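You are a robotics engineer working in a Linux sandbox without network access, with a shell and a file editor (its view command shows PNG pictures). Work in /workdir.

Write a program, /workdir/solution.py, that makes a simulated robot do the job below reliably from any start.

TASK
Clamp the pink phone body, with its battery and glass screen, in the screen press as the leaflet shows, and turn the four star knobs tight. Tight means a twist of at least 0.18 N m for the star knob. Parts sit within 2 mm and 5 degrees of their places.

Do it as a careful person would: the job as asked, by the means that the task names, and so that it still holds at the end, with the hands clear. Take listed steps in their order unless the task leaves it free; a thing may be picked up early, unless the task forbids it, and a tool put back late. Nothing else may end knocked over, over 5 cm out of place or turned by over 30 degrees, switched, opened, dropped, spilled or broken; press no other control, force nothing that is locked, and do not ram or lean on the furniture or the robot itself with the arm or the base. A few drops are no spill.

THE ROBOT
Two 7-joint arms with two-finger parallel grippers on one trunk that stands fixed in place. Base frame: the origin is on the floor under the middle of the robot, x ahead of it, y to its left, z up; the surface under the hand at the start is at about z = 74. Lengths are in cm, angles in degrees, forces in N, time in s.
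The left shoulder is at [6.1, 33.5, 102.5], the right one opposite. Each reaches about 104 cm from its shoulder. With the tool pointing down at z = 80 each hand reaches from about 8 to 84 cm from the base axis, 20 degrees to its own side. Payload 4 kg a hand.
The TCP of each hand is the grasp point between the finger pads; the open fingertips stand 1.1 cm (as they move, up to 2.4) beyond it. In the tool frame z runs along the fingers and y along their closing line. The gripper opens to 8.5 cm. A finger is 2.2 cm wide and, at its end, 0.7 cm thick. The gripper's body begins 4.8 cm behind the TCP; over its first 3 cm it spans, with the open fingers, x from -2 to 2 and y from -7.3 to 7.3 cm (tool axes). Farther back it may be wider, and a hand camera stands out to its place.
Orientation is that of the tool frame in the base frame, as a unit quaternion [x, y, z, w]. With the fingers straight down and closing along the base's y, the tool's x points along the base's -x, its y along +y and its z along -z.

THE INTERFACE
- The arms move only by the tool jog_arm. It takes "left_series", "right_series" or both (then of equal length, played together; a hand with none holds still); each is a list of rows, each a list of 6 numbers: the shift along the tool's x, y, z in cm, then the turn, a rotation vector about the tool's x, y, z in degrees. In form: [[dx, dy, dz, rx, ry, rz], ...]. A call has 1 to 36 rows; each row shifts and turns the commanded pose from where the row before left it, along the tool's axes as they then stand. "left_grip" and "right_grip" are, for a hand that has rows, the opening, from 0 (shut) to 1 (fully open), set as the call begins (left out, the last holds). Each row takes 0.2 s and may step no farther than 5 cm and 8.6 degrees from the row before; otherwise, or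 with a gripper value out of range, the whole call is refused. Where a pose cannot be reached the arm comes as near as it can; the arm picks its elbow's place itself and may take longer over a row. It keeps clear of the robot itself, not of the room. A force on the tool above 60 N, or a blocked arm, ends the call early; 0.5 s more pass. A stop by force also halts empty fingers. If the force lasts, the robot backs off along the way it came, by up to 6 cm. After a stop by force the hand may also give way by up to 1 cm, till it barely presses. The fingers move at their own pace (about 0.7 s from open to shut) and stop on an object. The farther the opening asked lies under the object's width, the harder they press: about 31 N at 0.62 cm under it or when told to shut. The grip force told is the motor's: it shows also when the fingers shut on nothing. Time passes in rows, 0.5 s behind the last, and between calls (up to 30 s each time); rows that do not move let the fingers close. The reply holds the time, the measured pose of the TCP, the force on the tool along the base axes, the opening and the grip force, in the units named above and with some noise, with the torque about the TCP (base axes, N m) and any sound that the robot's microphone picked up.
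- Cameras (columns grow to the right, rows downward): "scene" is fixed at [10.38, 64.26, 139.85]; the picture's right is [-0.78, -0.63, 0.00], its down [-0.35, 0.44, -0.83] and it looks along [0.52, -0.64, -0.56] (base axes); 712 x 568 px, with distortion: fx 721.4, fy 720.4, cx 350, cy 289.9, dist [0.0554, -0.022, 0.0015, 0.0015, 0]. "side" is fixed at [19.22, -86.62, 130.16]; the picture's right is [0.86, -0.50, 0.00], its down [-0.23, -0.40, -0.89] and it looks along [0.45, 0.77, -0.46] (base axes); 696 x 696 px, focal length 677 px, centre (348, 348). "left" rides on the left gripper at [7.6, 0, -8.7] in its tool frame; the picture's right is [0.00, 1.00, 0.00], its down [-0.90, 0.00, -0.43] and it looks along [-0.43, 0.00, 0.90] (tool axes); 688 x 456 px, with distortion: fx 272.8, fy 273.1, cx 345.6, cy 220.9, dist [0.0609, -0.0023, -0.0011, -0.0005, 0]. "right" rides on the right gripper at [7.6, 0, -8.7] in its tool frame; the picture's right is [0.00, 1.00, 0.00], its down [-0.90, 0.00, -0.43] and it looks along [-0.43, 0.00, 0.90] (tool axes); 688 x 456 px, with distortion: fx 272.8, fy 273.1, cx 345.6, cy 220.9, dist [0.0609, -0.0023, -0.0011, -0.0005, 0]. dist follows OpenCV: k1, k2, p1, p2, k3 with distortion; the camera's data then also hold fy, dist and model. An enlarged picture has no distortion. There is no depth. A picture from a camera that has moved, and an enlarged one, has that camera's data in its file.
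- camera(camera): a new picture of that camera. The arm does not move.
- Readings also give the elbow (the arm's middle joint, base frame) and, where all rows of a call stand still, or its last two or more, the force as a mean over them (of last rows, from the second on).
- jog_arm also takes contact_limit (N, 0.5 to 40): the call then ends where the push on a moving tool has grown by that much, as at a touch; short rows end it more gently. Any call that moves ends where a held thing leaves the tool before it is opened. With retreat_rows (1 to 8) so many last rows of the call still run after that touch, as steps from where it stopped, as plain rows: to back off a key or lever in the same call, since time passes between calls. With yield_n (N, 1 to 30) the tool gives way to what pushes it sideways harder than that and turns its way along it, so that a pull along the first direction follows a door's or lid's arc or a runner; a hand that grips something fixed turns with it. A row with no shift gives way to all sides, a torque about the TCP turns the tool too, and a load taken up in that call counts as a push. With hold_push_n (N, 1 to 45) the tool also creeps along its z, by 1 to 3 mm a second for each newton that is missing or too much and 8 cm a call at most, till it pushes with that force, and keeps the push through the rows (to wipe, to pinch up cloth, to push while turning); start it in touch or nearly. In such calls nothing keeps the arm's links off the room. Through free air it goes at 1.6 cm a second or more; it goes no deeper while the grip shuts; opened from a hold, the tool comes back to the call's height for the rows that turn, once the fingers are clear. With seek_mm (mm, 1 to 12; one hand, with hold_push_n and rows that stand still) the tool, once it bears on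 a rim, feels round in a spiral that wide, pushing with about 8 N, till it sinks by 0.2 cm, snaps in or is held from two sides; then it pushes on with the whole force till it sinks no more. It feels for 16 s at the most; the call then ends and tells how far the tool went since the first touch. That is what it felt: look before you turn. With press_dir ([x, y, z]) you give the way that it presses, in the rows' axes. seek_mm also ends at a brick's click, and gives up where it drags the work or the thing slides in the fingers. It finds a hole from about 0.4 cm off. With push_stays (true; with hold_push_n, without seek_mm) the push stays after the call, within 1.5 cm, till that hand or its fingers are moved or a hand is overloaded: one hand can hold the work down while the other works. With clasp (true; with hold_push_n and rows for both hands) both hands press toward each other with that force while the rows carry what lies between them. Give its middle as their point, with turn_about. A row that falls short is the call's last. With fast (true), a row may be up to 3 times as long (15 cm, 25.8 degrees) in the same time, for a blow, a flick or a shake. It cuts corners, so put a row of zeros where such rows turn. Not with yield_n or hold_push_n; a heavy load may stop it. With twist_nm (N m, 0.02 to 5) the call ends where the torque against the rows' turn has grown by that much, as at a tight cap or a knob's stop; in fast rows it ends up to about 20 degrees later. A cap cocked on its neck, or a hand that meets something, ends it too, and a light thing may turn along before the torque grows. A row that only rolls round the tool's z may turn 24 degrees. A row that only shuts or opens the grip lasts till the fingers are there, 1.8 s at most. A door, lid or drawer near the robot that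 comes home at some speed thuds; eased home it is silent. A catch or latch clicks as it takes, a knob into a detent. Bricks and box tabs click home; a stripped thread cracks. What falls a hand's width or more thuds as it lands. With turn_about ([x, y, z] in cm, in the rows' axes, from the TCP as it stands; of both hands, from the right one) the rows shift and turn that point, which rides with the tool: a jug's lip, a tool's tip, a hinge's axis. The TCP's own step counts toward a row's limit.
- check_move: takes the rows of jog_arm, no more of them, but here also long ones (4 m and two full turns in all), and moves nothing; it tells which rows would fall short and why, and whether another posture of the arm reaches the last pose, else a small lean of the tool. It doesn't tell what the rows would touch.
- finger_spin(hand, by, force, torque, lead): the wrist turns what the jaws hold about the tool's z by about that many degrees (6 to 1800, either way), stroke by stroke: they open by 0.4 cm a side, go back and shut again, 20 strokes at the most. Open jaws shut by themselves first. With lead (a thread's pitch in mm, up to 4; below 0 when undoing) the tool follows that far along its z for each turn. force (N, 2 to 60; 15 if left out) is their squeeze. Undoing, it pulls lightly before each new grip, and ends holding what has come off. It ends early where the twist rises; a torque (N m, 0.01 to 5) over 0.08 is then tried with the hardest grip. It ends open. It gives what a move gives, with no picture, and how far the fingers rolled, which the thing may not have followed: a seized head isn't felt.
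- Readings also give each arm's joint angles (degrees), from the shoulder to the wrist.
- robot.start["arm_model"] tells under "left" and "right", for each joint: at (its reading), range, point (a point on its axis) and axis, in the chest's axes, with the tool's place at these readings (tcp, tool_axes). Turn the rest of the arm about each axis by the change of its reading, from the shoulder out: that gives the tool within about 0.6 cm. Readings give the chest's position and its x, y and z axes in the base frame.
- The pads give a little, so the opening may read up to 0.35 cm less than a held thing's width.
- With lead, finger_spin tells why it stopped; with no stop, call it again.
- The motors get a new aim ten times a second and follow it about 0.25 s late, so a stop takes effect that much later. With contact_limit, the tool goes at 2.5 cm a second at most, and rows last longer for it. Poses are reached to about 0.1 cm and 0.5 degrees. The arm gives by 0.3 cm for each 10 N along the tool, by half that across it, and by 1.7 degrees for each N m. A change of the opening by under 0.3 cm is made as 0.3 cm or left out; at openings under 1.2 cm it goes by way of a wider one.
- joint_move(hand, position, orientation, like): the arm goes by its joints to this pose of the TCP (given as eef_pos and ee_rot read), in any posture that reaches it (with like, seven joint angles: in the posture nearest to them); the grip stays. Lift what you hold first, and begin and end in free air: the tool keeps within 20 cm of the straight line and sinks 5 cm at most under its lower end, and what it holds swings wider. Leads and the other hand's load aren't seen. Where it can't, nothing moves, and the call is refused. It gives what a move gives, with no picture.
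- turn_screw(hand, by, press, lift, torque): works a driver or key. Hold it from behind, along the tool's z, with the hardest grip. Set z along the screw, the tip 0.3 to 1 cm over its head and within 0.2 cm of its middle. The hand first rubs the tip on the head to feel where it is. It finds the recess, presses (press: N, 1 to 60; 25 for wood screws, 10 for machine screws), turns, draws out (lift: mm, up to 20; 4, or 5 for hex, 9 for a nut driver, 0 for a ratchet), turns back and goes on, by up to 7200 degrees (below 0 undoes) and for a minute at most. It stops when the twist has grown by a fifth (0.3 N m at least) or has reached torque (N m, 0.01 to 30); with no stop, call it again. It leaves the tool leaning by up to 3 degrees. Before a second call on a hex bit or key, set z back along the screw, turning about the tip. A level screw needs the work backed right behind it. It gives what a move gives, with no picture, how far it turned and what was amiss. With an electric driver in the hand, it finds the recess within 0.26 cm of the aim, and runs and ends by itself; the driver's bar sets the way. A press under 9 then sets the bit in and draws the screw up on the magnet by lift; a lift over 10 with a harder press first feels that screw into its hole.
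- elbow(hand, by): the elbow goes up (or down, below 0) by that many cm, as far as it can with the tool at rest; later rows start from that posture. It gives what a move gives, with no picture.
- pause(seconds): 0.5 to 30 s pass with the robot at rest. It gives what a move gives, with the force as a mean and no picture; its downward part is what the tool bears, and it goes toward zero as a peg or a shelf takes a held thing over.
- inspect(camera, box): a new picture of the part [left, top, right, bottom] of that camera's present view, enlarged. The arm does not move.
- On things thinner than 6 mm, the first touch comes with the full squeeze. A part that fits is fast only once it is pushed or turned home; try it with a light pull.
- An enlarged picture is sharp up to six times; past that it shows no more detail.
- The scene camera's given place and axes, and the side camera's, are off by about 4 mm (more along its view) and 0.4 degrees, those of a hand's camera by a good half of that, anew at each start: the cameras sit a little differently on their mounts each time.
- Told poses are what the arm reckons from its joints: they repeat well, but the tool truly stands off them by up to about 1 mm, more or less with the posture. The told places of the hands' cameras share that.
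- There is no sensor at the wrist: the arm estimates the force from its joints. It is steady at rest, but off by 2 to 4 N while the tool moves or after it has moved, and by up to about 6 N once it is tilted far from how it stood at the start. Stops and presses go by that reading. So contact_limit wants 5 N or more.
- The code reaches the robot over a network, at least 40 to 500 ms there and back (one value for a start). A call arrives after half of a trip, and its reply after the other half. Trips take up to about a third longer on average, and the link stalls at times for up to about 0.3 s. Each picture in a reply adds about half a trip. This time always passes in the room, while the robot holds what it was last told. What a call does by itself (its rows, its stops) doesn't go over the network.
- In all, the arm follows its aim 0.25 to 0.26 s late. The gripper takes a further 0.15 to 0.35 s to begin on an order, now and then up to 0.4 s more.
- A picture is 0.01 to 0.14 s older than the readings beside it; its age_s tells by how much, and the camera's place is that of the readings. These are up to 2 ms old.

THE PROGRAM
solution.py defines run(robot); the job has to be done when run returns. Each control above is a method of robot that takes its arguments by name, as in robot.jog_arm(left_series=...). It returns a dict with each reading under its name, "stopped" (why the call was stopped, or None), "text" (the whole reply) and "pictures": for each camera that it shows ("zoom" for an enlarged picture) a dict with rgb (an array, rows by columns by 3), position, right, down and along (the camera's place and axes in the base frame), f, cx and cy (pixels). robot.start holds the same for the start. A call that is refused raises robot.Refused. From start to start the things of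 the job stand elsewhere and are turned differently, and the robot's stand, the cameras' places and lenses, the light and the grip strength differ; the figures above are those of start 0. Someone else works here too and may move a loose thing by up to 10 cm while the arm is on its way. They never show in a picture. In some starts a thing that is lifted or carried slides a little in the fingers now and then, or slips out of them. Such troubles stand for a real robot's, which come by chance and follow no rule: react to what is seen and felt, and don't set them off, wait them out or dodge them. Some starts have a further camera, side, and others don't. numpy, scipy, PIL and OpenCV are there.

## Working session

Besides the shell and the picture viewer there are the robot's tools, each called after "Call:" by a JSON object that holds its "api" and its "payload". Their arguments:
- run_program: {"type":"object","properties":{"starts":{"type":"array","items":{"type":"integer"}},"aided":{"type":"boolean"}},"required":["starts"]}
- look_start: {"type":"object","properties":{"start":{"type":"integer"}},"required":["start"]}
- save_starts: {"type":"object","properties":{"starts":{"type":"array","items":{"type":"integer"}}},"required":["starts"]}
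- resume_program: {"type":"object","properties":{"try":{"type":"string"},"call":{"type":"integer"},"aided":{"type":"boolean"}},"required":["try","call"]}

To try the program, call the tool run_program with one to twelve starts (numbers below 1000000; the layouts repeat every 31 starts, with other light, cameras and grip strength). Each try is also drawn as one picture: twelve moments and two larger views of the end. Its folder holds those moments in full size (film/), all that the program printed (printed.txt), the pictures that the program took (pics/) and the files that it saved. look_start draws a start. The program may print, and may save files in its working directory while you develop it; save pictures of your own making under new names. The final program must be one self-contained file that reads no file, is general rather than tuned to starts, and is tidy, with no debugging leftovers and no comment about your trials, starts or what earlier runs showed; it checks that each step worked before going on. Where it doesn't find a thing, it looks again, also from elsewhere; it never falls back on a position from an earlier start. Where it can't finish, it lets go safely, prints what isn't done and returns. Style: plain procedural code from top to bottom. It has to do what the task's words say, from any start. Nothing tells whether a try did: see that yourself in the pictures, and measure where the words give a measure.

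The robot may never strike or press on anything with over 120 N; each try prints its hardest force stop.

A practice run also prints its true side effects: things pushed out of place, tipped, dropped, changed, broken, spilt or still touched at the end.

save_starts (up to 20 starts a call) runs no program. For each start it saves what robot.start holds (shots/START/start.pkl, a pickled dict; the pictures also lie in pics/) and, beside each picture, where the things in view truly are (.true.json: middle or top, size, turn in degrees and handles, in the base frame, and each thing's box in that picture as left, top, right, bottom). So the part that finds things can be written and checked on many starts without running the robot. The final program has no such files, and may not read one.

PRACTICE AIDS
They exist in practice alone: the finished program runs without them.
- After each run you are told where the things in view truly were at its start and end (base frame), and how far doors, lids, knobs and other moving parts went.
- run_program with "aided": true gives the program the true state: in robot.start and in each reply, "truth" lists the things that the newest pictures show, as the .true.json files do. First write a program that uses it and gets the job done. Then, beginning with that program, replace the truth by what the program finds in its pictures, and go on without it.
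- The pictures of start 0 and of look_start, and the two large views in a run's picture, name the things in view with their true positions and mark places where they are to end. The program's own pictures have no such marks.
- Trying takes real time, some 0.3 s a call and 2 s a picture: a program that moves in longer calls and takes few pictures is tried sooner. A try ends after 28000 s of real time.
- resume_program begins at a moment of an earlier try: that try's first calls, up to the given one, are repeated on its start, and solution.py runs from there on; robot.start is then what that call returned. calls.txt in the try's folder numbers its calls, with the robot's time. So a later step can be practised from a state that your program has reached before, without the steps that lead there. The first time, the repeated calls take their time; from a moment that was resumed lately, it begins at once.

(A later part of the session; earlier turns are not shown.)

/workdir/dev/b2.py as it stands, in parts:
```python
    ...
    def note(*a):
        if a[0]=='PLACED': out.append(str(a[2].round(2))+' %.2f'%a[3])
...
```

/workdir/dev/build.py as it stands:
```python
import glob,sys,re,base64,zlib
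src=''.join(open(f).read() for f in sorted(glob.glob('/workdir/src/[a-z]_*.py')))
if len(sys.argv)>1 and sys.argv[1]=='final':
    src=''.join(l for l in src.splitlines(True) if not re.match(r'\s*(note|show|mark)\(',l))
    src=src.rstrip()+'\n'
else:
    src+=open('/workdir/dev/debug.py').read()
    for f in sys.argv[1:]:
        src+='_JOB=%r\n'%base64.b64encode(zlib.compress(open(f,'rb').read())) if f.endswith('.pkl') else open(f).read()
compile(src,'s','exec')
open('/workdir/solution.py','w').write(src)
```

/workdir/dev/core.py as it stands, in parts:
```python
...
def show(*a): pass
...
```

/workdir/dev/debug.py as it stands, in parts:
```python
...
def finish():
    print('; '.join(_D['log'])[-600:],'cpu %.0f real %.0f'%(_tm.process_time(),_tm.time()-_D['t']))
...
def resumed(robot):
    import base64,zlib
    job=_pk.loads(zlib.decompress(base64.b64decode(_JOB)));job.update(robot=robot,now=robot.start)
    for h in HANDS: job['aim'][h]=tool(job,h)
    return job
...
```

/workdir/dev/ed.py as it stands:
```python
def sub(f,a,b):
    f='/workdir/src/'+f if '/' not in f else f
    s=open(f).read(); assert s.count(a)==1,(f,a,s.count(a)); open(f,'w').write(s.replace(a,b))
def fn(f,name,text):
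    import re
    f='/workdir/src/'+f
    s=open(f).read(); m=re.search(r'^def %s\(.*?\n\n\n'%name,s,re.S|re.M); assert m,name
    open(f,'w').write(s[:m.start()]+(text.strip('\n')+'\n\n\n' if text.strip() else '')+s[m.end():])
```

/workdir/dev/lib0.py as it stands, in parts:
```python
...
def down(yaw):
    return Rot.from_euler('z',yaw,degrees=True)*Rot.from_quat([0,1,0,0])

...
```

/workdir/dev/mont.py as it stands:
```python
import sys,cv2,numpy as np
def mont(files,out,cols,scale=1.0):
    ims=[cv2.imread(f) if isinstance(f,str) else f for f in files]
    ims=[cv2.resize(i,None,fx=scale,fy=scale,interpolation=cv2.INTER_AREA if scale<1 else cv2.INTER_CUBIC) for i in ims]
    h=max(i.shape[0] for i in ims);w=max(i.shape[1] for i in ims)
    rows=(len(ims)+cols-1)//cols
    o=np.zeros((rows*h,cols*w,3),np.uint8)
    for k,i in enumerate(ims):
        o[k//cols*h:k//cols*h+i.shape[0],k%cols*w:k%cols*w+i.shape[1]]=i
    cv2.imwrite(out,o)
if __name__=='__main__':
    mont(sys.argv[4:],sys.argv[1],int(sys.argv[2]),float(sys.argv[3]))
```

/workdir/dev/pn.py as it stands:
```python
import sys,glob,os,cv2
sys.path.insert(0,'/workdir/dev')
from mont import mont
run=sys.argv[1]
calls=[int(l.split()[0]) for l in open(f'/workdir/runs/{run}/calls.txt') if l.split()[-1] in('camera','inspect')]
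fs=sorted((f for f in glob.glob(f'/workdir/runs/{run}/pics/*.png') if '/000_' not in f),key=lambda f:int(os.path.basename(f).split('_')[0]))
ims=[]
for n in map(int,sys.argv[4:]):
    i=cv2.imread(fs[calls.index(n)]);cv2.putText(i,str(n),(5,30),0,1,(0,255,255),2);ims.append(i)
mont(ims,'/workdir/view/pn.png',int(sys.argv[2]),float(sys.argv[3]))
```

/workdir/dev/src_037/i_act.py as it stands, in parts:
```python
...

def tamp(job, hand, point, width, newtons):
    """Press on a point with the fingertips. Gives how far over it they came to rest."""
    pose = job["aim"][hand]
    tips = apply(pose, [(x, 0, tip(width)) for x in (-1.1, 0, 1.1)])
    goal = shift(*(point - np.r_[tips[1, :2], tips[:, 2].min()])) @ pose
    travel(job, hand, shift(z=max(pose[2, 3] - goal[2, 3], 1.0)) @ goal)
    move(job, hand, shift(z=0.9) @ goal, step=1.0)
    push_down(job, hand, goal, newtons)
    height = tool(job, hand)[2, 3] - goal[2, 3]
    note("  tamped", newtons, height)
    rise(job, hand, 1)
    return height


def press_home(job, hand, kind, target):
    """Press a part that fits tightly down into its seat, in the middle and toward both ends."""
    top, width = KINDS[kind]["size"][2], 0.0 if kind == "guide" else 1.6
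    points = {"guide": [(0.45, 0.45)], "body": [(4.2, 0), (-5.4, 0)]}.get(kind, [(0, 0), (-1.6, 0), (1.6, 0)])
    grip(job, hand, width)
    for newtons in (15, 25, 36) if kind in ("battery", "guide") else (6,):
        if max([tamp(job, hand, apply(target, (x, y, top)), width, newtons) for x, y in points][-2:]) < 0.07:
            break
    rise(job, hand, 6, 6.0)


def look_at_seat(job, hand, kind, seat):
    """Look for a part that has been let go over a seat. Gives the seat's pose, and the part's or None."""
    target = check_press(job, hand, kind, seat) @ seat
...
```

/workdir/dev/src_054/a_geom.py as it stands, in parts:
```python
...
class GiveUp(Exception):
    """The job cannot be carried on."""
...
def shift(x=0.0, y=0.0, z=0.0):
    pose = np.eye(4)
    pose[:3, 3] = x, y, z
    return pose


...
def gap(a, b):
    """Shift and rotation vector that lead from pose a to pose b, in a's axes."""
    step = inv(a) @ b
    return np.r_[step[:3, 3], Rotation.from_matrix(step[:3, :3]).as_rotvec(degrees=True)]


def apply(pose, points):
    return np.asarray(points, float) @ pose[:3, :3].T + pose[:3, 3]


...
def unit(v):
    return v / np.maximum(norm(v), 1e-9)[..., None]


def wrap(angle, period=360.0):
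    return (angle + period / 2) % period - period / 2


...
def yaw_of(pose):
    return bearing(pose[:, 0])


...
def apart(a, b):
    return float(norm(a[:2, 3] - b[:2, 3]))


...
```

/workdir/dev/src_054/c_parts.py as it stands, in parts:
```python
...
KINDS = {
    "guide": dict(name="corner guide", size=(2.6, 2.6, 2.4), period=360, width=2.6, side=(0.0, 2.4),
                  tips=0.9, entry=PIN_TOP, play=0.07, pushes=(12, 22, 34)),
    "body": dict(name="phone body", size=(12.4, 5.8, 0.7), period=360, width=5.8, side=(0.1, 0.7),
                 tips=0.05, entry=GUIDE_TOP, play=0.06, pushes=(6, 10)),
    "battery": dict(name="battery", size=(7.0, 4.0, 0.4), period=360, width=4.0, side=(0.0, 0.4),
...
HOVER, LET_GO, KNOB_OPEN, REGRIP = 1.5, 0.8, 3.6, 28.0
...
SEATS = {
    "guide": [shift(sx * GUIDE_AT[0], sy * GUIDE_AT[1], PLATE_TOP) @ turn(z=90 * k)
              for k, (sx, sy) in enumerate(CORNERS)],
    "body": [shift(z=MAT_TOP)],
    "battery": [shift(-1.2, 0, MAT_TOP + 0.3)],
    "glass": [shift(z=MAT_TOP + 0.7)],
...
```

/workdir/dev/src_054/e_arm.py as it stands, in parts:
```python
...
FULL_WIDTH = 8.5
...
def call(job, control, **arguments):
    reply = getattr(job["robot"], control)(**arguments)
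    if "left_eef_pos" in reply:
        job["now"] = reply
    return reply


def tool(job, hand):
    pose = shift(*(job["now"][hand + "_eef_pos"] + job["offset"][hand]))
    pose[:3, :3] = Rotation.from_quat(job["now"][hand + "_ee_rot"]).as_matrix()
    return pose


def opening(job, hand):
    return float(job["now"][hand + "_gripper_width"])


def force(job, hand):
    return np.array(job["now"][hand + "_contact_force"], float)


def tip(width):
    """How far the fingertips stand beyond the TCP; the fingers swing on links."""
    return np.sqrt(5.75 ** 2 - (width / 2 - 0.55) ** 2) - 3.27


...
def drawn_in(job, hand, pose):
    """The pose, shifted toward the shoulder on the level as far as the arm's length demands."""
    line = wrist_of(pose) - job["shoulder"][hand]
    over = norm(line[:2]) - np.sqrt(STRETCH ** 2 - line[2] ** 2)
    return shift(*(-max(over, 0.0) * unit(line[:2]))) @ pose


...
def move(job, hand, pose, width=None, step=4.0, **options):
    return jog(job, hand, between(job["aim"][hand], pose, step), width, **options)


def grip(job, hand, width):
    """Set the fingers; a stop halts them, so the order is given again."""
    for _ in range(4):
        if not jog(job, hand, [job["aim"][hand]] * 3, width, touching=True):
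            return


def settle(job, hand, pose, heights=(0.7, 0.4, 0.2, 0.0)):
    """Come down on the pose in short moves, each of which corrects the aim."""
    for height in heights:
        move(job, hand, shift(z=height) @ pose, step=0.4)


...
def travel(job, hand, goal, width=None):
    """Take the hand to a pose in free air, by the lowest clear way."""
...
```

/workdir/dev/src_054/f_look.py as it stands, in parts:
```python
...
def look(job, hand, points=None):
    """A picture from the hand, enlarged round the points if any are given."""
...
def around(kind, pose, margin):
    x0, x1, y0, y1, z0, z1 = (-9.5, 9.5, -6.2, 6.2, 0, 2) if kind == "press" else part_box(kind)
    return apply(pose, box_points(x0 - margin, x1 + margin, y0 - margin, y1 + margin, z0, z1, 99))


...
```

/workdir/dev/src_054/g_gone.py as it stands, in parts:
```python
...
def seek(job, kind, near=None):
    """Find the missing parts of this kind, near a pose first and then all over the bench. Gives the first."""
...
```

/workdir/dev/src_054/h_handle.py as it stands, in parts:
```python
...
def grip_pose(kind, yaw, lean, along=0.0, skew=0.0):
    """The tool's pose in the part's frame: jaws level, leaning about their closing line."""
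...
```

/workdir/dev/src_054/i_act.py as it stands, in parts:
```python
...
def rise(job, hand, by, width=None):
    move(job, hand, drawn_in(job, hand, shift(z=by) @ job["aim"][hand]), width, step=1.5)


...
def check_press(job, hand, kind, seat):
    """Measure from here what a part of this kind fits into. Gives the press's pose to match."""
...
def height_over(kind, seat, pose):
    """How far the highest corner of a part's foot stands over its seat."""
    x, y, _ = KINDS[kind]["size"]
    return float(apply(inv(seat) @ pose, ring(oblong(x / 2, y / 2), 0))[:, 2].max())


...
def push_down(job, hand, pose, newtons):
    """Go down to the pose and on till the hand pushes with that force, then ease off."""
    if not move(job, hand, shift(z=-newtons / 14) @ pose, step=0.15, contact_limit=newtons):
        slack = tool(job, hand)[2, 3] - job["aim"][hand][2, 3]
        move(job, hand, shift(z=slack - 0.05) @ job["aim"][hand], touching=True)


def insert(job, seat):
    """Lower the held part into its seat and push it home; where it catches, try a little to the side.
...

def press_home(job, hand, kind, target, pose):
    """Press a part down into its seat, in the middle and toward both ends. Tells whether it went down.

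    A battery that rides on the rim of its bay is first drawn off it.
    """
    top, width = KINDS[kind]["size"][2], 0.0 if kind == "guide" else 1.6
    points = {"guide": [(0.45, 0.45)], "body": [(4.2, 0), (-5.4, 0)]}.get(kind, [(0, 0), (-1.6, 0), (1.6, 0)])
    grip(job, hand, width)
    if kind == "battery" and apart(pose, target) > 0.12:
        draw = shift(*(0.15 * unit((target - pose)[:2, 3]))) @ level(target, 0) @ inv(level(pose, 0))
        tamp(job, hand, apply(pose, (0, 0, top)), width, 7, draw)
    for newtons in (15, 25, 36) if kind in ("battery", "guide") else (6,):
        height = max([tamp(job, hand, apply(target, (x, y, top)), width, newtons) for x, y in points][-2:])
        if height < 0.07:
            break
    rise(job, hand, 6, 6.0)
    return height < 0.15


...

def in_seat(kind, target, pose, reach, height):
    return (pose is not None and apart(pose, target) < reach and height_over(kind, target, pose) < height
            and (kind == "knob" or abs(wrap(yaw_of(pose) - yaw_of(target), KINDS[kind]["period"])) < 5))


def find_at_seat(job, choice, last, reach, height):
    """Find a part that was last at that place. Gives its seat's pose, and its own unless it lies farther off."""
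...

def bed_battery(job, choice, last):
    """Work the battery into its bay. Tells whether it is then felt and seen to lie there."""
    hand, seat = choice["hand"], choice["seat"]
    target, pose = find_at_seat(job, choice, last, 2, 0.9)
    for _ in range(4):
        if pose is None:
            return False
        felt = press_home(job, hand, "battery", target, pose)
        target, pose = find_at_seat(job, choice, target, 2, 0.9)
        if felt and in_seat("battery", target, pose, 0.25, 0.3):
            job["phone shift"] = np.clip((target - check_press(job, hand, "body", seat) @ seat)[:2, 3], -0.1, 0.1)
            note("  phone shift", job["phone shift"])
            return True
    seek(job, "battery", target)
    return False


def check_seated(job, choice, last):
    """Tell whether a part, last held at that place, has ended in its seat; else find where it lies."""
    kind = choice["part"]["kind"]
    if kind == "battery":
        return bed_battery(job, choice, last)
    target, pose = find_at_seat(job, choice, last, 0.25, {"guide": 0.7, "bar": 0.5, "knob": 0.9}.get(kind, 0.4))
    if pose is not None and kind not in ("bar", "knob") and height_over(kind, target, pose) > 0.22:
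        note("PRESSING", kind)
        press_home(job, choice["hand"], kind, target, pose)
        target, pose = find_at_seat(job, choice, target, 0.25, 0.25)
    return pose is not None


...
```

View /workdir/runs/054_start151/film.png

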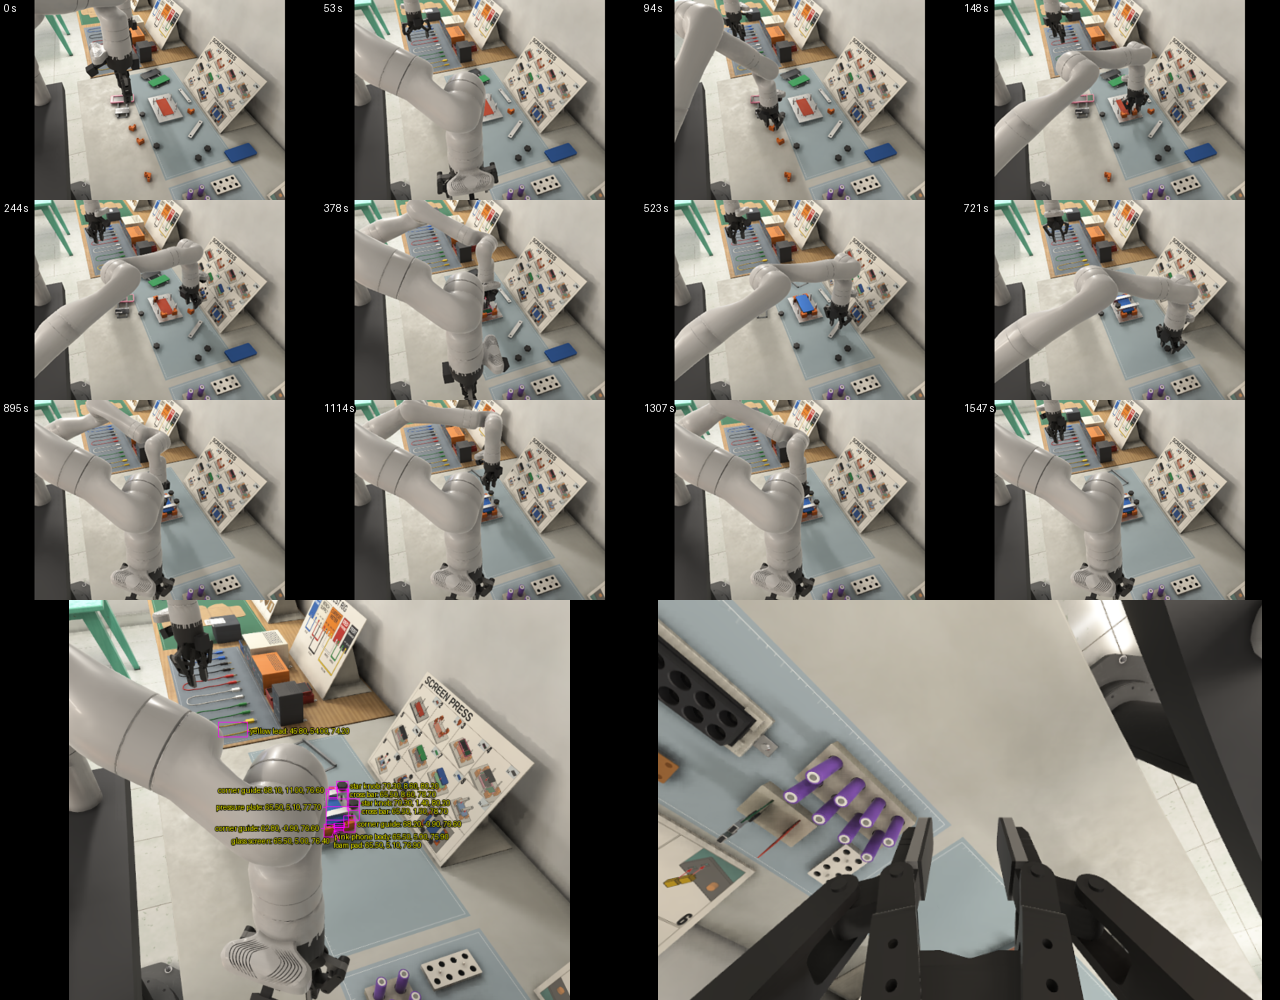

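```bash
cd /workdir && awk '$1>=40 && $1<=240 && $4=="inspect" {printf "%s ", $1}' runs/054_start151/calls.txt; echo; awk '$1>=226 && $4=="inspect" {printf "%s ", $1}' runs/054_start147/calls.txt; python dev/pn.py 054_start147 4 0.55 226 234 236 237 241 242 286 287
```

```text
41 42 43 44 45 46 49 50 51 52 56 57 58 59 60 61 64 66 74 76 77 83 85 88 89 91 99 101 102 108 111 112 118 120 123 124 126 134 140 142 144 146 148 150 152 160 162 163 169 171 174 175 178 186 188 195 203 205 206 212 214 217 218 220 228 230 231 237 240 
226 234 236 237 241 242 286 287 331 332 376 377 421 422 424 426 428 430 432 434 445 447 449 451 453 455 466 468 470 472 474 476 489 491 493 495 497 499 510 512 514 516 518 520 533 535 537 539 541 543 556 558 560 562 564 566 577 579 581 583 585 587 590 593 594 632 634 636 638 640 642 644 646 648 650 652 654 656 658 660 671 673 675 
```

View /workdir/view/pn.png

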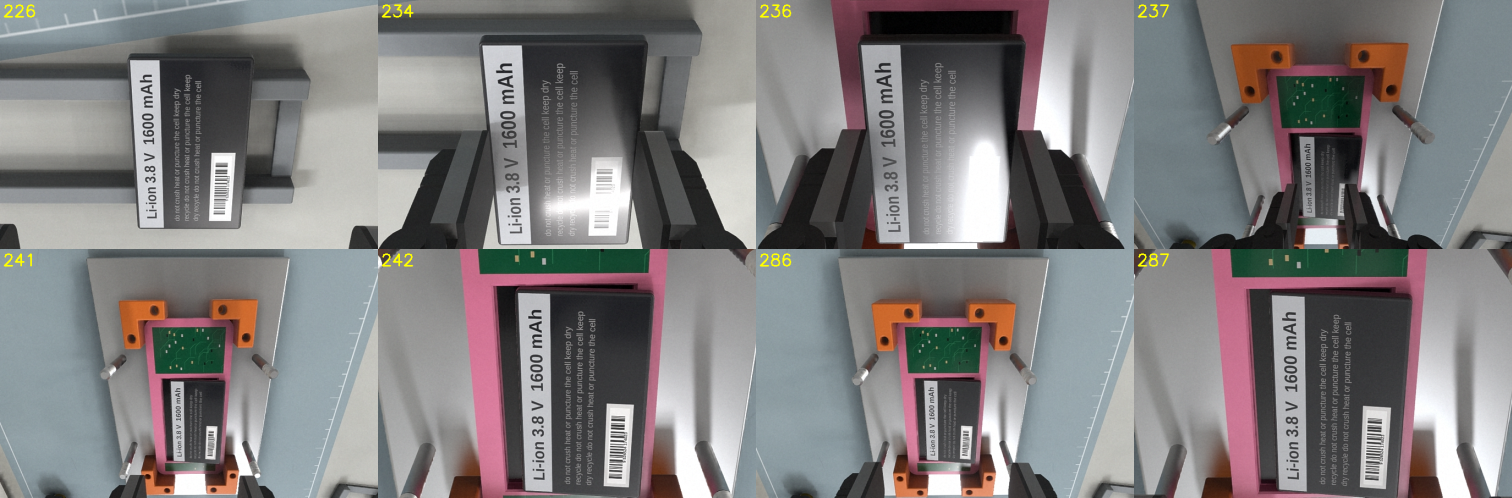

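```bash
cd /workdir && cat > dev/xs.py <<'E'

_fit_part=fit_part
def fit_part(job,kind):
    if kind=='guide': raise GiveUp('test over')
E
python dev/build.py dev/xs.py; python dev/pn.py 054_start151 5 0.5 126 134 140 148 150 152 160 169 171 175
```

```text
(no output)
```

Call:
{"api": "run_program", "payload": {"starts": [147], "aided": true}}

```text
start 147: the program ran to its end; ended at 88 s after 63 calls; force stops 0; side effects: none; picture: runs/055_start147/film.png
truly, at the start (base frame, cm): corner guide middle [47.5, 15.3, 75.2], turned -23.0 degrees; corner guide middle [50.3, 3.0, 75.2], turned 77.0 degrees; corner guide middle [44.6, 9.4, 75.2], turned -63.0 degrees; corner guide middle [49.3, -16.4, 75.2], turned 71.0 degrees; pink phone body middle [44.6, 37.5, 75.3], turned -9.0 degrees; slim battery middle [43.2, 28.6, 75.2], turned -9.0 degrees; glass screen middle [68.7, 46.9, 75.1], turned -20.0 degrees; foam pad middle [65.6, 38.4, 75.3], turned -20.0 degrees; pressure plate middle [44.9, -4.1, 74.5], turned 175.0 degrees; cross bar middle [58.9, -9.2, 74.5], turned 57.0 degrees; cross bar middle [79.0, -13.0, 74.5], turned 78.0 degrees; star knob middle [43.1, -17.7, 75.0], turned 108.0 degrees; star knob middle [68.5, -8.5, 75.0], turned -179.0 degrees; star knob middle [74.3, 26.0, 75.0], turned -36.0 degrees; star knob middle [67.7, 0.8, 75.0], turned -115.0 degrees; parts rest middle [43.9, 33.0, 74.5], turned -99.0 degrees
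truly, at the end (base frame, cm): corner guide middle [47.5, 15.3, 75.2], turned -23.0 degrees; corner guide middle [50.3, 3.0, 75.2], turned 77.0 degrees; corner guide middle [44.6, 9.4, 75.2], turned -63.0 degrees; corner guide middle [49.3, -16.4, 75.2], turned 71.0 degrees; pink phone body middle [44.6, 37.5, 75.3], turned -9.0 degrees; slim battery middle [43.2, 28.6, 75.2], turned -9.0 degrees; glass screen middle [68.7, 46.9, 75.1], turned -20.0 degrees; foam pad middle [65.6, 38.4, 75.3], turned -20.0 degrees; pressure plate middle [44.9, -4.1, 74.5], turned 175.0 degrees; cross bar middle [58.9, -9.2, 74.5], turned 57.0 degrees; cross bar middle [79.0, -13.0, 74.5], turned 78.0 degrees; star knob middle [43.1, -17.7, 75.0], turned 108.0 degrees; star knob middle [68.5, -8.5, 75.0], turned -179.0 degrees; star knob middle [74.3, 26.0, 75.0], turned -36.0 degrees; star knob middle [67.7, 0.8, 75.0], turned -115.0 degrees; purple cell middle [52.4, -43.5, 77.6], turned -90.0 degrees
Not finished: test over. Still to do: corner guide, phone body, battery, glass screen, foam pad, pressure plate, cross bar, star knob, tightening the star knobs.
[63 88s] END cpu 20 real 107
```

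View /workdir/view/pn.png

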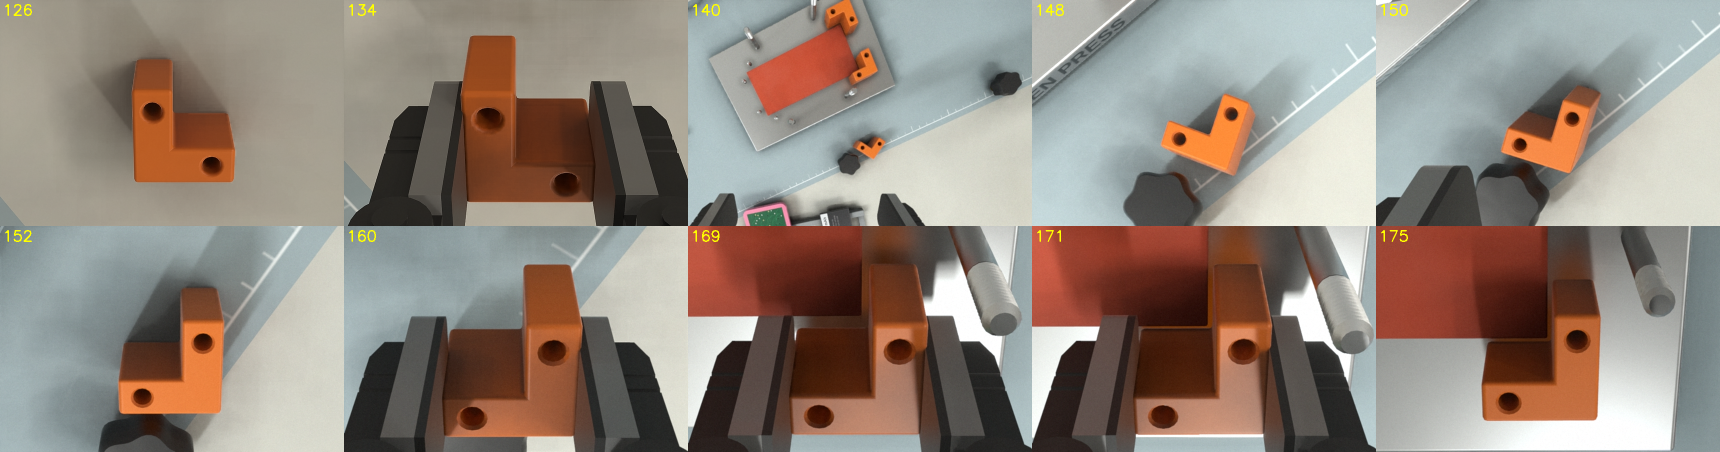

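```bash
cd /workdir && cat > dev/xb.py <<'E'

def run(robot):
    job=resumed(robot)
    hand='left';seat=SEATS['battery'][0]
    part=[p for p in job['loose'] if p['kind']=='battery'][0]
    job['loose']=[p for p in job['loose'] if p['kind'] not in('battery','body','guide')]
    job['placed']=[(k,s) for k in ('guide','body') for s in SEATS[k]]
    def tr(tag):
        r=call(job,'camera',camera='left')
        print(tag,[(t['centre'],t['yaw'],t.get('tilt')) for t in r['truth'] if 'batt' in str(t.get('name')) or 'body' in str(t.get('name'))])
    global tamp
    _t=tamp
    def tamp(*a):
        h=_t(*a)
        if len(a)>5: tr('%s %.2f'%(a[4],h));raise GiveUp('x')
        return h
    tr('start')
    try: print(check_seated(job,{'hand':hand,'seat':seat,'part':part,'grasp':{'held':grip_pose('battery',180,0)}},job['press'][hand]@seat))
    except GiveUp: pass
    finish()
E
python dev/build.py runs/055_start147/job.pkl dev/xb.py
```

```text
(no output)
```

Call:
{"api": "resume_program", "payload": {"try": "054_start147", "call": 240, "aided": true}}

```text
start 147: the program ran to its end; ended at 331 s after 10 calls; force stops 0; side effects: none; picture: runs/056_start147/film.png
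truly, at the start (base frame, cm): corner guide middle [47.5, 15.3, 75.2], turned -23.0 degrees; corner guide middle [50.3, 3.0, 75.2], turned 77.0 degrees; corner guide middle [44.6, 9.4, 75.2], turned -63.0 degrees; corner guide middle [49.3, -16.4, 75.2], turned 71.0 degrees; pink phone body middle [44.6, 37.5, 75.3], turned -9.0 degrees; slim battery middle [43.2, 28.6, 75.2], turned -9.0 degrees; glass screen middle [68.7, 46.9, 75.1], turned -20.0 degrees; foam pad middle [65.6, 38.4, 75.3], turned -20.0 degrees; pressure plate middle [44.9, -4.1, 74.5], turned 175.0 degrees; cross bar middle [58.9, -9.2, 74.5], turned 57.0 degrees; cross bar middle [79.0, -13.0, 74.5], turned 78.0 degrees; star knob middle [43.1, -17.7, 75.0], turned 108.0 degrees; star knob middle [68.5, -8.5, 75.0], turned -179.0 degrees; star knob middle [74.3, 26.0, 75.0], turned -36.0 degrees; star knob middle [67.7, 0.8, 75.0], turned -115.0 degrees; parts rest middle [43.9, 33.0, 74.5], turned -99.0 degrees
truly, at the end (base frame, cm): corner guide middle [63.2, 20.9, 76.6], turned 0.0 degrees; corner guide middle [57.8, 20.9, 76.6], turned 89.0 degrees; corner guide middle [63.2, 9.0, 76.6], turned -90.0 degrees; corner guide middle [57.9, 9.0, 76.6], turned -179.0 degrees; pink phone body middle [60.6, 14.9, 75.9], turned -90.0 degrees; slim battery middle [60.0, 16.2, 76.4], turned -90.0 degrees; glass screen middle [68.7, 46.9, 75.1], turned -20.0 degrees; foam pad middle [65.6, 38.4, 75.3], turned -20.0 degrees; pressure plate middle [44.9, -4.1, 74.5], turned 175.0 degrees; cross bar middle [58.9, -9.2, 74.5], turned 57.0 degrees; cross bar middle [79.0, -13.0, 74.5], turned 78.0 degrees; star knob middle [43.1, -17.7, 75.0], turned 108.0 degrees; star knob middle [68.5, -8.5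, 75.0], turned -179.0 degrees; star knob middle [74.3, 26.0, 75.0], turned -36.0 degrees; star knob middle [67.7, 0.8, 75.0], turned -115.0 degrees; press base middle [60.5, 15.0, 76.9], turned -90.0 degrees
start [([60.5, 15.0, 75.9], -90.0, 0), ([59.9, 16.2, 76.4], -90.0, 6)]
7 0.06 [([60.6, 14.9, 75.9], -90.0, 0), ([60.0, 16.2, 76.4], -90.0, 6)]
[8 330s] DRAWN [ 0.06 -0.66 -0.08 -0.25  0.25 -0.23] [-3.8  0.1  5.3] cpu 1 real 348
```

```bash
cd /workdir && cat runs/056_start147/log.txt | cut -c1-330
```

```text
[2 0s]   press [ 0.02 -0.05  0.    0.02  0.07  0.  ] 0.76 0.6 58.36
[3 0s] PLACED battery [-0.08 -0.57  0.25 -5.73  0.77 -0.24] 0.93 0.93 0.68
[7 329s]    <jog_arm> stopped in row 10 (left hand): the force on the tool changed by as much as was asked; the commanded pose now lies on the row's line, as far along as the tool got
[8 330s] DRAWN [ 0.06 -0.66 -0.08 -0.25  0.25 -0.23] [-3.8  0.1  5.3]
[8 330s]   tamped 7 0.06
```

```bash
cd /workdir && python - <<'E'
import sys;sys.path.insert(0,'dev')
from ed import *
fn('i_act.py','tamp','''
def tamp(job, hand, point, width, newtons):
    """Press on a point with the fingertips. Gives how far over it they come to rest."""
    pose = job["aim"][hand]
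    tips = apply(pose, [(x, 0, tip(width)) for x in (-1.1, 0, 1.1)])
    goal = shift(*(point - np.r_[tips[1, :2], tips[:, 2].min()])) @ pose
    travel(job, hand, shift(z=max(pose[2, 3] - goal[2, 3], 1.0)) @ goal)
    move(job, hand, shift(z=0.9) @ goal, step=1.0)
    push_down(job, hand, goal, newtons)
    height = tool(job, hand)[2, 3] - goal[2, 3]
    note("  tamped", newtons, height)
    rise(job, hand, 1)
    return height
''')
fn('i_act.py','press_home','''
def press_home(job, hand, kind, target):
    """Press a part down into its seat, in the middle and toward both ends. Tells whether it went down."""
    top, width = KINDS[kind]["size"][2], 0.0 if kind == "guide" else 1.6
    points = {"guide": [(0.45, 0.45)], "body": [(4.2, 0), (-5.4, 0)]}.get(kind, [(0, 0), (-1.6, 0), (1.6, 0)])
    grip(job, hand, width)
    for newtons in (15, 25, 36) if kind in ("battery", "guide") else (6,):
        height = max([tamp(job, hand, apply(target, (x, y, top)), width, newtons) for x, y in points][-2:])
        if height < 0.07:
            break
    rise(job, hand, 6, 6.0)
    return height < 0.15
''')
sub('i_act.py','press_home(job, choice["hand"], kind, target, pose)','press_home(job, choice["hand"], kind, target)')
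fn('i_act.py','in_seat','''
def in_seat(kind, target, pose, reach, height):
    if pose is None or apart(pose, target) > reach or height_over(kind, target, pose) > height:
        return False
    return kind == "knob" or abs(wrap(yaw_of(pose) - yaw_of(target), KINDS[kind]["period"])) < max(5, 7 * reach)
''')
fn('i_act.py','bed_battery','''
def square_up(job, choice, target, pose):
    """Shut the jaws round a battery that rides on the rim of its bay, and slide it over the bay.

    Where it is off lengthwise only, they take it toward the end that stands up.
    """
    hand, width = choice["hand"], KINDS["battery"]["width"]
    along, across, *_, yaw = gap(target, pose)
    end = along + np.copysign(1.5, along) if abs(across) < 0.25 and abs(along) > 0.1 else 0.0
    wide = min(width + 0.8 + 2 * abs(across) + 0.06 * abs(yaw), FULL_WIDTH)
    first, last = (target @ shift(x, 0, 0.38) @ choice["grasp"]["held"] for x in (end, end - along))
    travel(job, hand, drawn_in(job, hand, shift(z=5) @ first))
    grip(job, hand, wide)
    settle(job, hand, shift(z=1) @ first, (0.3, 0))
    move(job, hand, first, step=0.2, contact_limit=6)
    if tool(job, hand)[2, 3] < first[2, 3] + 0.2:
        move(job, hand, first, touching=True)
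        grip(job, hand, width - 0.15)
        move(job, hand, last, step=0.15, touching=True)
        note("SQUARED", along, across, yaw, opening(job, hand), force(job, hand))
        grip(job, hand, width + LET_GO)
    rise(job, hand, 6)


def bed_battery(job, choice, last):
    """Work the battery into its bay. Tells whether it is then felt and seen to lie there."""
    hand, seat = choice["hand"], choice["seat"]
    target, pose = find_at_seat(job, choice, last, 2, 0.9)
    for again in range(5):
        if pose is not None and (again or apart(pose, target) > 0.12):
            square_up(job, choice, target, pose)
            target, pose = find_at_seat(job, choice, target, 2, 0.9)
        if pose is None:
            return False
        if not in_seat("battery", target, pose, 0.25, 0.9):
            continue
        felt = press_home(job, hand, "battery", target)
        target, pose = find_at_seat(job, choice, target, 2, 0.9)
        if felt and in_seat("battery", target, pose, 0.25, 0.3):
            job["phone shift"] = np.clip((target - check_press(job, hand, "body", seat) @ seat)[:2, 3], -0.1, 0.1)
            note("  phone shift", job["phone shift"])
            return True
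    if pose is not None:
        seek(job, "battery", target)
    return False
''')
E
cat > dev/xb.py <<'E'

def run(robot):
    job=resumed(robot)
    hand='left';seat=SEATS['battery'][0]
    part=[p for p in job['loose'] if p['kind']=='battery'][0]
    job['loose']=[p for p in job['loose'] if p['kind'] not in('battery','body','guide')]
    job['placed']=[(k,s) for k in ('guide','body') for s in SEATS[k]]
    print(check_seated(job,{'hand':hand,'seat':seat,'part':part,'grasp':{'held':grip_pose('battery',180,0)}},job['press'][hand]@seat))
    finish()
E
python dev/build.py runs/055_start147/job.pkl dev/xb.py
```

```text
(no output)
```

Call:
{"api": "resume_program", "payload": {"try": "054_start147", "call": 240}}

```text
start 147: the program ran to its end; ended at 422 s after 75 calls; force stops 0; side effects: none; picture: runs/057_start147/film.png
truly, at the start (base frame, cm): corner guide middle [47.5, 15.3, 75.2], turned -23.0 degrees; corner guide middle [50.3, 3.0, 75.2], turned 77.0 degrees; corner guide middle [44.6, 9.4, 75.2], turned -63.0 degrees; corner guide middle [49.3, -16.4, 75.2], turned 71.0 degrees; pink phone body middle [44.6, 37.5, 75.3], turned -9.0 degrees; slim battery middle [43.2, 28.6, 75.2], turned -9.0 degrees; glass screen middle [68.7, 46.9, 75.1], turned -20.0 degrees; foam pad middle [65.6, 38.4, 75.3], turned -20.0 degrees; pressure plate middle [44.9, -4.1, 74.5], turned 175.0 degrees; cross bar middle [58.9, -9.2, 74.5], turned 57.0 degrees; cross bar middle [79.0, -13.0, 74.5], turned 78.0 degrees; star knob middle [43.1, -17.7, 75.0], turned 108.0 degrees; star knob middle [68.5, -8.5, 75.0], turned -179.0 degrees; star knob middle [74.3, 26.0, 75.0], turned -36.0 degrees; star knob middle [67.7, 0.8, 75.0],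 turned -115.0 degrees; parts rest middle [43.9, 33.0, 74.5], turned -99.0 degrees
truly, at the end (base frame, cm): corner guide middle [63.2, 20.9, 76.6], turned 0.0 degrees; corner guide middle [57.8, 20.9, 76.6], turned 89.0 degrees; corner guide middle [63.2, 9.0, 76.6], turned -90.0 degrees; corner guide middle [57.9, 9.0, 76.6], turned -179.0 degrees; pink phone body middle [60.6, 14.9, 75.9], turned -90.0 degrees; slim battery middle [60.3, 16.2, 76.3], turned -90.0 degrees; glass screen middle [68.7, 46.9, 75.1], turned -20.0 degrees; foam pad middle [65.6, 38.4, 75.3], turned -20.0 degrees; pressure plate middle [44.9, -4.1, 74.5], turned 175.0 degrees; cross bar middle [58.9, -9.2, 74.5], turned 57.0 degrees; cross bar middle [79.0, -13.0, 74.5], turned 78.0 degrees; star knob middle [43.1, -17.7, 75.0], turned 108.0 degrees; star knob middle [68.5, -8.5, 75.0], turned -179.0 degrees; star knob middle [74.3, 26.0, 75.0], turned -36.0 degrees; star knob middle [67.7, 0.8, 75.0], turned -115.0 degrees; press base middle [60.5, 15.0, 76.9], turned -90.0 degrees
False
[10 332s] SQUARED -0.09 -0.56 -0.24 4.0 [-2.6  1.5  2. ]; [22 347s] SQUARED -0.1 -0.43 0.11 4.0 [-4.   1.8  2.6]; [34 363s] SQUARED -0.1 -0.41 0.02 4.0 [-4.8  0.7  2.7]; [46 379s] SQUARED -0.08 -0.4 0.05 3.92 [-4.8  0.5  3.8]; [59 397s] SQUARED -0.09 -0.4 0.02 3.96 [-6.2  0.7  1. ] cpu 12 real 140
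```

```bash
cd /workdir && dev/lg 057_start147 0 300 | cut -c1-150
```

```text
[1] press [0.03 -0.05 0 0.02 0.06 0.01] 0.77 0.62 57.09
[2] PLACED battery [-0.09 -0.56 0.25 -5.73 0.79 -0.24] 0.93 0.93 0.65
[10] SQUARED -0.09 -0.56 -0.24 4.0 [-2.6 1.5 2.]
[13] press [0.04 0.05 0 0.02 0.07 -0.06] 0.77 0.61 58.36
[14] PLACED battery [-0.1 -0.43 0.23 -4.9 0.17 0.11] 0.93 0.93 0.65
[22] SQUARED -0.1 -0.43 0.11 4.0 [-4. 1.8 2.6]
[25] press [0.05 0.06 0 0.01 0.08 -0.06] 0.76 0.63 58.36
[26] PLACED battery [-0.1 -0.41 0.24 -5.32 0.15 0.02] 0.93 0.93 0.68
[34] SQUARED -0.1 -0.41 0.02 4.0 [-4.8 0.7 2.7]
[37] press [0.06 0.06 0 0.01 0.1 -0.06] 0.74 0.59 57.23
[38] PLACED battery [-0.08 -0.4 0.24 -5.17 0.16 0.05] 0.93 0.93 0.67
[46] SQUARED -0.08 -0.4 0.05 3.92 [-4.8 0.5 3.8]
[49] press [0.05 0.06 0 0.02 0.07 -0.07] 0.76 0.61 58.36
[50] PLACED battery [-0.09 -0.4 0.23 -5.06 0.15 0.02] 0.93 0.93 0.69
[57] <jog_arm> stopped in row 3 held thing left the tool
[59] SQUARED -0.09 -0.4 0.02 3.96 [-6.2 0.7 1.]
[62] press [0.07 0.07 0 0.01 0.06 -0.05] 0.8 0.66 57.23
[63] PLACED battery [-0.08 -0.3 0.17 -6.35 -0.02 -0.15] 0.93 0.93 0.68
[75] fallen battery [60.26 16.18 76.12] 6 -91 0.62 0.62 0.62 [0 0 0 2. 0.9 -0.2]
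```

```bash
cd /workdir && cat > dev/xb.py <<'E'

def run(robot):
    job=resumed(robot)
    hand='left';seat=SEATS['battery'][0]
    part=[p for p in job['loose'] if p['kind']=='battery'][0]
    job['loose']=[p for p in job['loose'] if p['kind'] not in('battery','body','guide')]
    job['placed']=[(k,s) for k in ('guide','body') for s in SEATS[k]]
    def tr(tag):
        r=call(job,'camera',camera='left')
        print(tag,[(t['centre'],t['yaw'],t.get('tilt')) for t in r['truth'] if 'batt' in str(t.get('name')) or 'body' in str(t.get('name'))],tool(job,hand)[:3,3],opening(job,hand),job['now']['left_finger_force'],force(job,hand))
        show(tag,look(job,hand,around('battery',job['press'][hand]@seat,.8)))
    global grip
    _g=grip
    def grip(*a):
        tr('before');_g(*a);tr('grip')
    ch={'hand':hand,'seat':seat,'part':part,'grasp':{'held':grip_pose('battery',180,0)}}
    target,pose=find_at_seat(job,ch,job['press'][hand]@seat,2,.9);print(target[:3,3],job['press'][hand][:3,3])
    square_up(job,ch,target,pose);tr('end')
    finish()
E
python dev/build.py runs/055_start147/job.pkl dev/xb.py
```

```text
(no output)
```

Call:
{"api": "resume_program", "payload": {"try": "054_start147", "call": 240, "aided": true}}

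```text
start 147: the program ran to its end; ended at 341 s after 27 calls; force stops 0; side effects: none; picture: runs/058_start147/film.png
truly, at the start (base frame, cm): corner guide middle [47.5, 15.3, 75.2], turned -23.0 degrees; corner guide middle [50.3, 3.0, 75.2], turned 77.0 degrees; corner guide middle [44.6, 9.4, 75.2], turned -63.0 degrees; corner guide middle [49.3, -16.4, 75.2], turned 71.0 degrees; pink phone body middle [44.6, 37.5, 75.3], turned -9.0 degrees; slim battery middle [43.2, 28.6, 75.2], turned -9.0 degrees; glass screen middle [68.7, 46.9, 75.1], turned -20.0 degrees; foam pad middle [65.6, 38.4, 75.3], turned -20.0 degrees; pressure plate middle [44.9, -4.1, 74.5], turned 175.0 degrees; cross bar middle [58.9, -9.2, 74.5], turned 57.0 degrees; cross bar middle [79.0, -13.0, 74.5], turned 78.0 degrees; star knob middle [43.1, -17.7, 75.0], turned 108.0 degrees; star knob middle [68.5, -8.5, 75.0], turned -179.0 degrees; star knob middle [74.3, 26.0, 75.0], turned -36.0 degrees; star knob middle [67.7, 0.8, 75.0], turned -115.0 degrees; parts rest middle [43.9, 33.0, 74.5], turned -99.0 degrees
truly, at the end (base frame, cm): corner guide middle [63.2, 20.9, 76.6], turned 0.0 degrees; corner guide middle [57.8, 20.9, 76.6], turned 89.0 degrees; corner guide middle [63.2, 9.0, 76.6], turned -90.0 degrees; corner guide middle [57.9, 9.0, 76.6], turned -179.0 degrees; pink phone body middle [60.6, 14.9, 75.9], turned -90.0 degrees; slim battery middle [60.3, 16.2, 76.3], turned -90.0 degrees; glass screen middle [68.7, 46.9, 75.1], turned -20.0 degrees; foam pad middle [65.6, 38.4, 75.3], turned -20.0 degrees; pressure plate middle [44.9, -4.1, 74.5], turned 175.0 degrees; cross bar middle [58.9, -9.2, 74.5], turned 57.0 degrees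; cross bar middle [79.0, -13.0, 74.5], turned 78.0 degrees; star knob middle [43.1, -17.7, 75.0], turned 108.0 degrees; star knob middle [68.5, -8.5, 75.0], turned -179.0 degrees; star knob middle [74.3, 26.0, 75.0], turned -36.0 degrees; star knob middle [67.7, 0.8, 75.0], turned -115.0 degrees; press base middle [60.5, 15.0, 76.9], turned -90.0 degrees
[60.42 16.18 75.84] [60.46 15.01 73.93]
before [([60.5, 15.0, 75.9], -90.0, 0), ([59.9, 16.2, 76.4], -90.0, 6)] [60.46 16.18 83.57] 4.81 0.1 [ 0.3 -0.4  1.1]
grip [([60.5, 15.0, 75.9], -90.0, 0), ([59.9, 16.2, 76.4], -90.0, 6)] [60.49 16.16 83.61] 5.99 0.0 [ 0.3 -0.5  1.1]
before [([60.5, 15.0, 75.9], -90.0, 0), ([59.9, 16.2, 76.4], -90.0, 6)] [60.43 16.2  78.55] 5.99 0.0 [-0.3 -2.2  0.7]
grip [([60.6, 14.9, 75.9], -90.0, 0), ([60.3, 16.2, 76.3], -90.0, 7)] [60.27 16.14 78.57] 3.92 0.8 [-1.3 -0.1 -0.3]
before [([60.6, 14.9, 75.9], -90.0, 0), ([60.3, 16.2, 76.3], -90.0, 7)] [60.31 16.13 78.58] 3.96 1.2 [-4.8  0.   0.9]
grip [([60.6, 14.9, 75.9], -90.0, 0), ([60.3, 16.2, 76.3], -90.0, 7)] [60.29 16.13 78.58] 4.85 0.1 [-0.5 -0.5  0. ]
end [([60.6, 14.9, 75.9], -90.0, 0), ([60.3, 16.2, 76.3], -90.0, 7)] [60.43 16.09 84.65] 4.85 0.1 [-0.3  0.5  0.5]
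[19 336s] SQUARED -0.09 -0.56 -0.24 3.96 [-4.8  0.   0.9] cpu 1 real 48
```

```bash
cd /workdir && python dev/mont.py view/m.png 4 0.7 runs/058_start147/dbg_*{placed,before,grip,end}*
```

```text
(no output)
```

View /workdir/view/m.png

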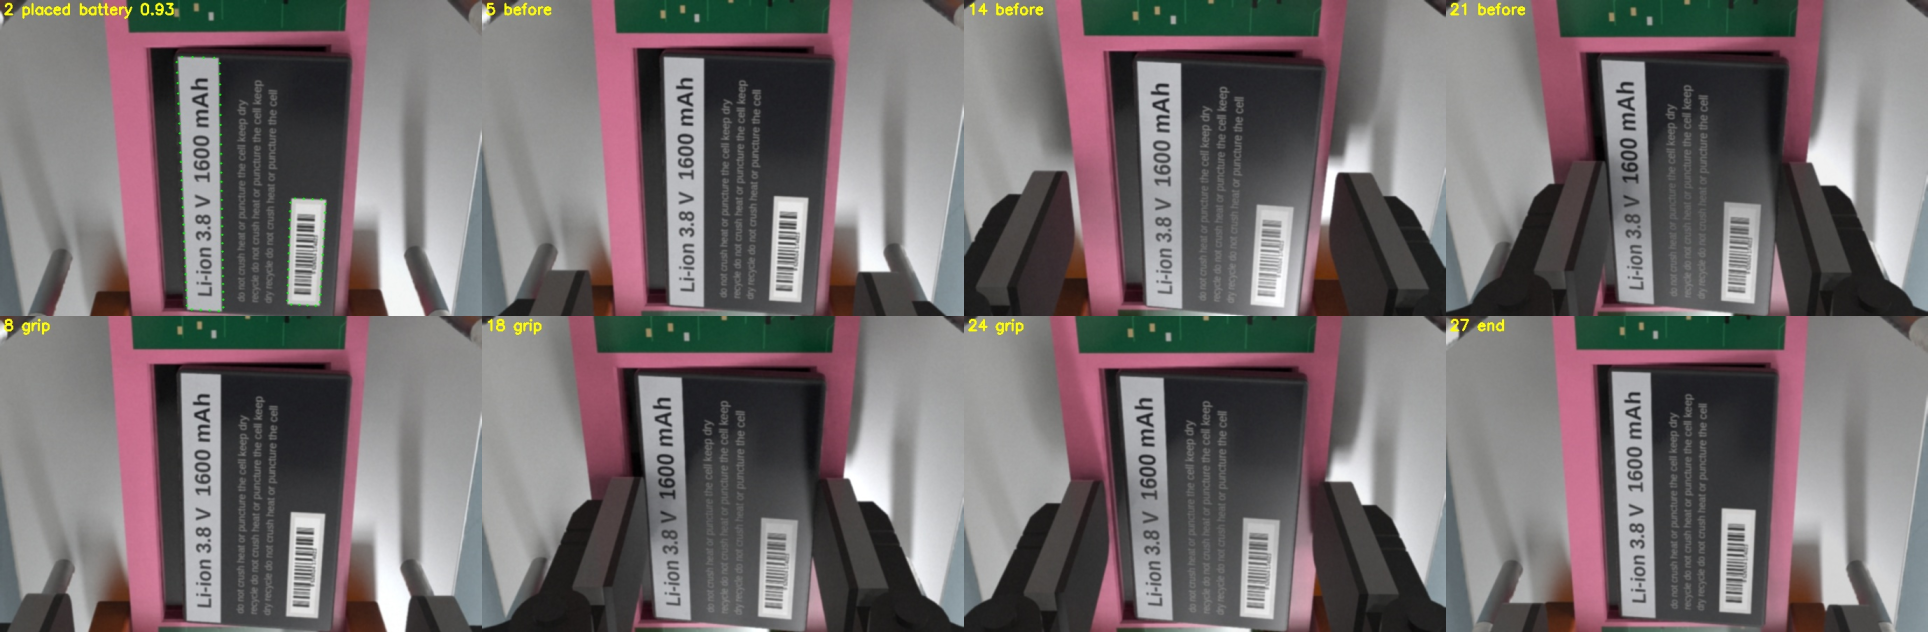

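```bash
cd /workdir && python - <<'E'
import sys;sys.path.insert(0,'dev')
from ed import *
sub('i_act.py','''    first, last = (target @ shift(x, 0, 0.38) @ choice["grasp"]["held"] for x in (end, end - along))
''','''    past = -0.5 * unit(np.array([along, across]))
    first, last = (target @ shift(x, y, 0.38) @ choice["grasp"]["held"] for x, y in ((end, 0), past + (end - along, 0)))
''')
sub('i_act.py','move(job, hand, last, step=0.15, touching=True)','move(job, hand, last, step=0.1, contact_limit=12)')
sub('i_act.py','and slide it over the bay.','and slide it up to the far wall.')
E
python dev/build.py runs/055_start147/job.pkl dev/xb.py
```

```text
(no output)
```

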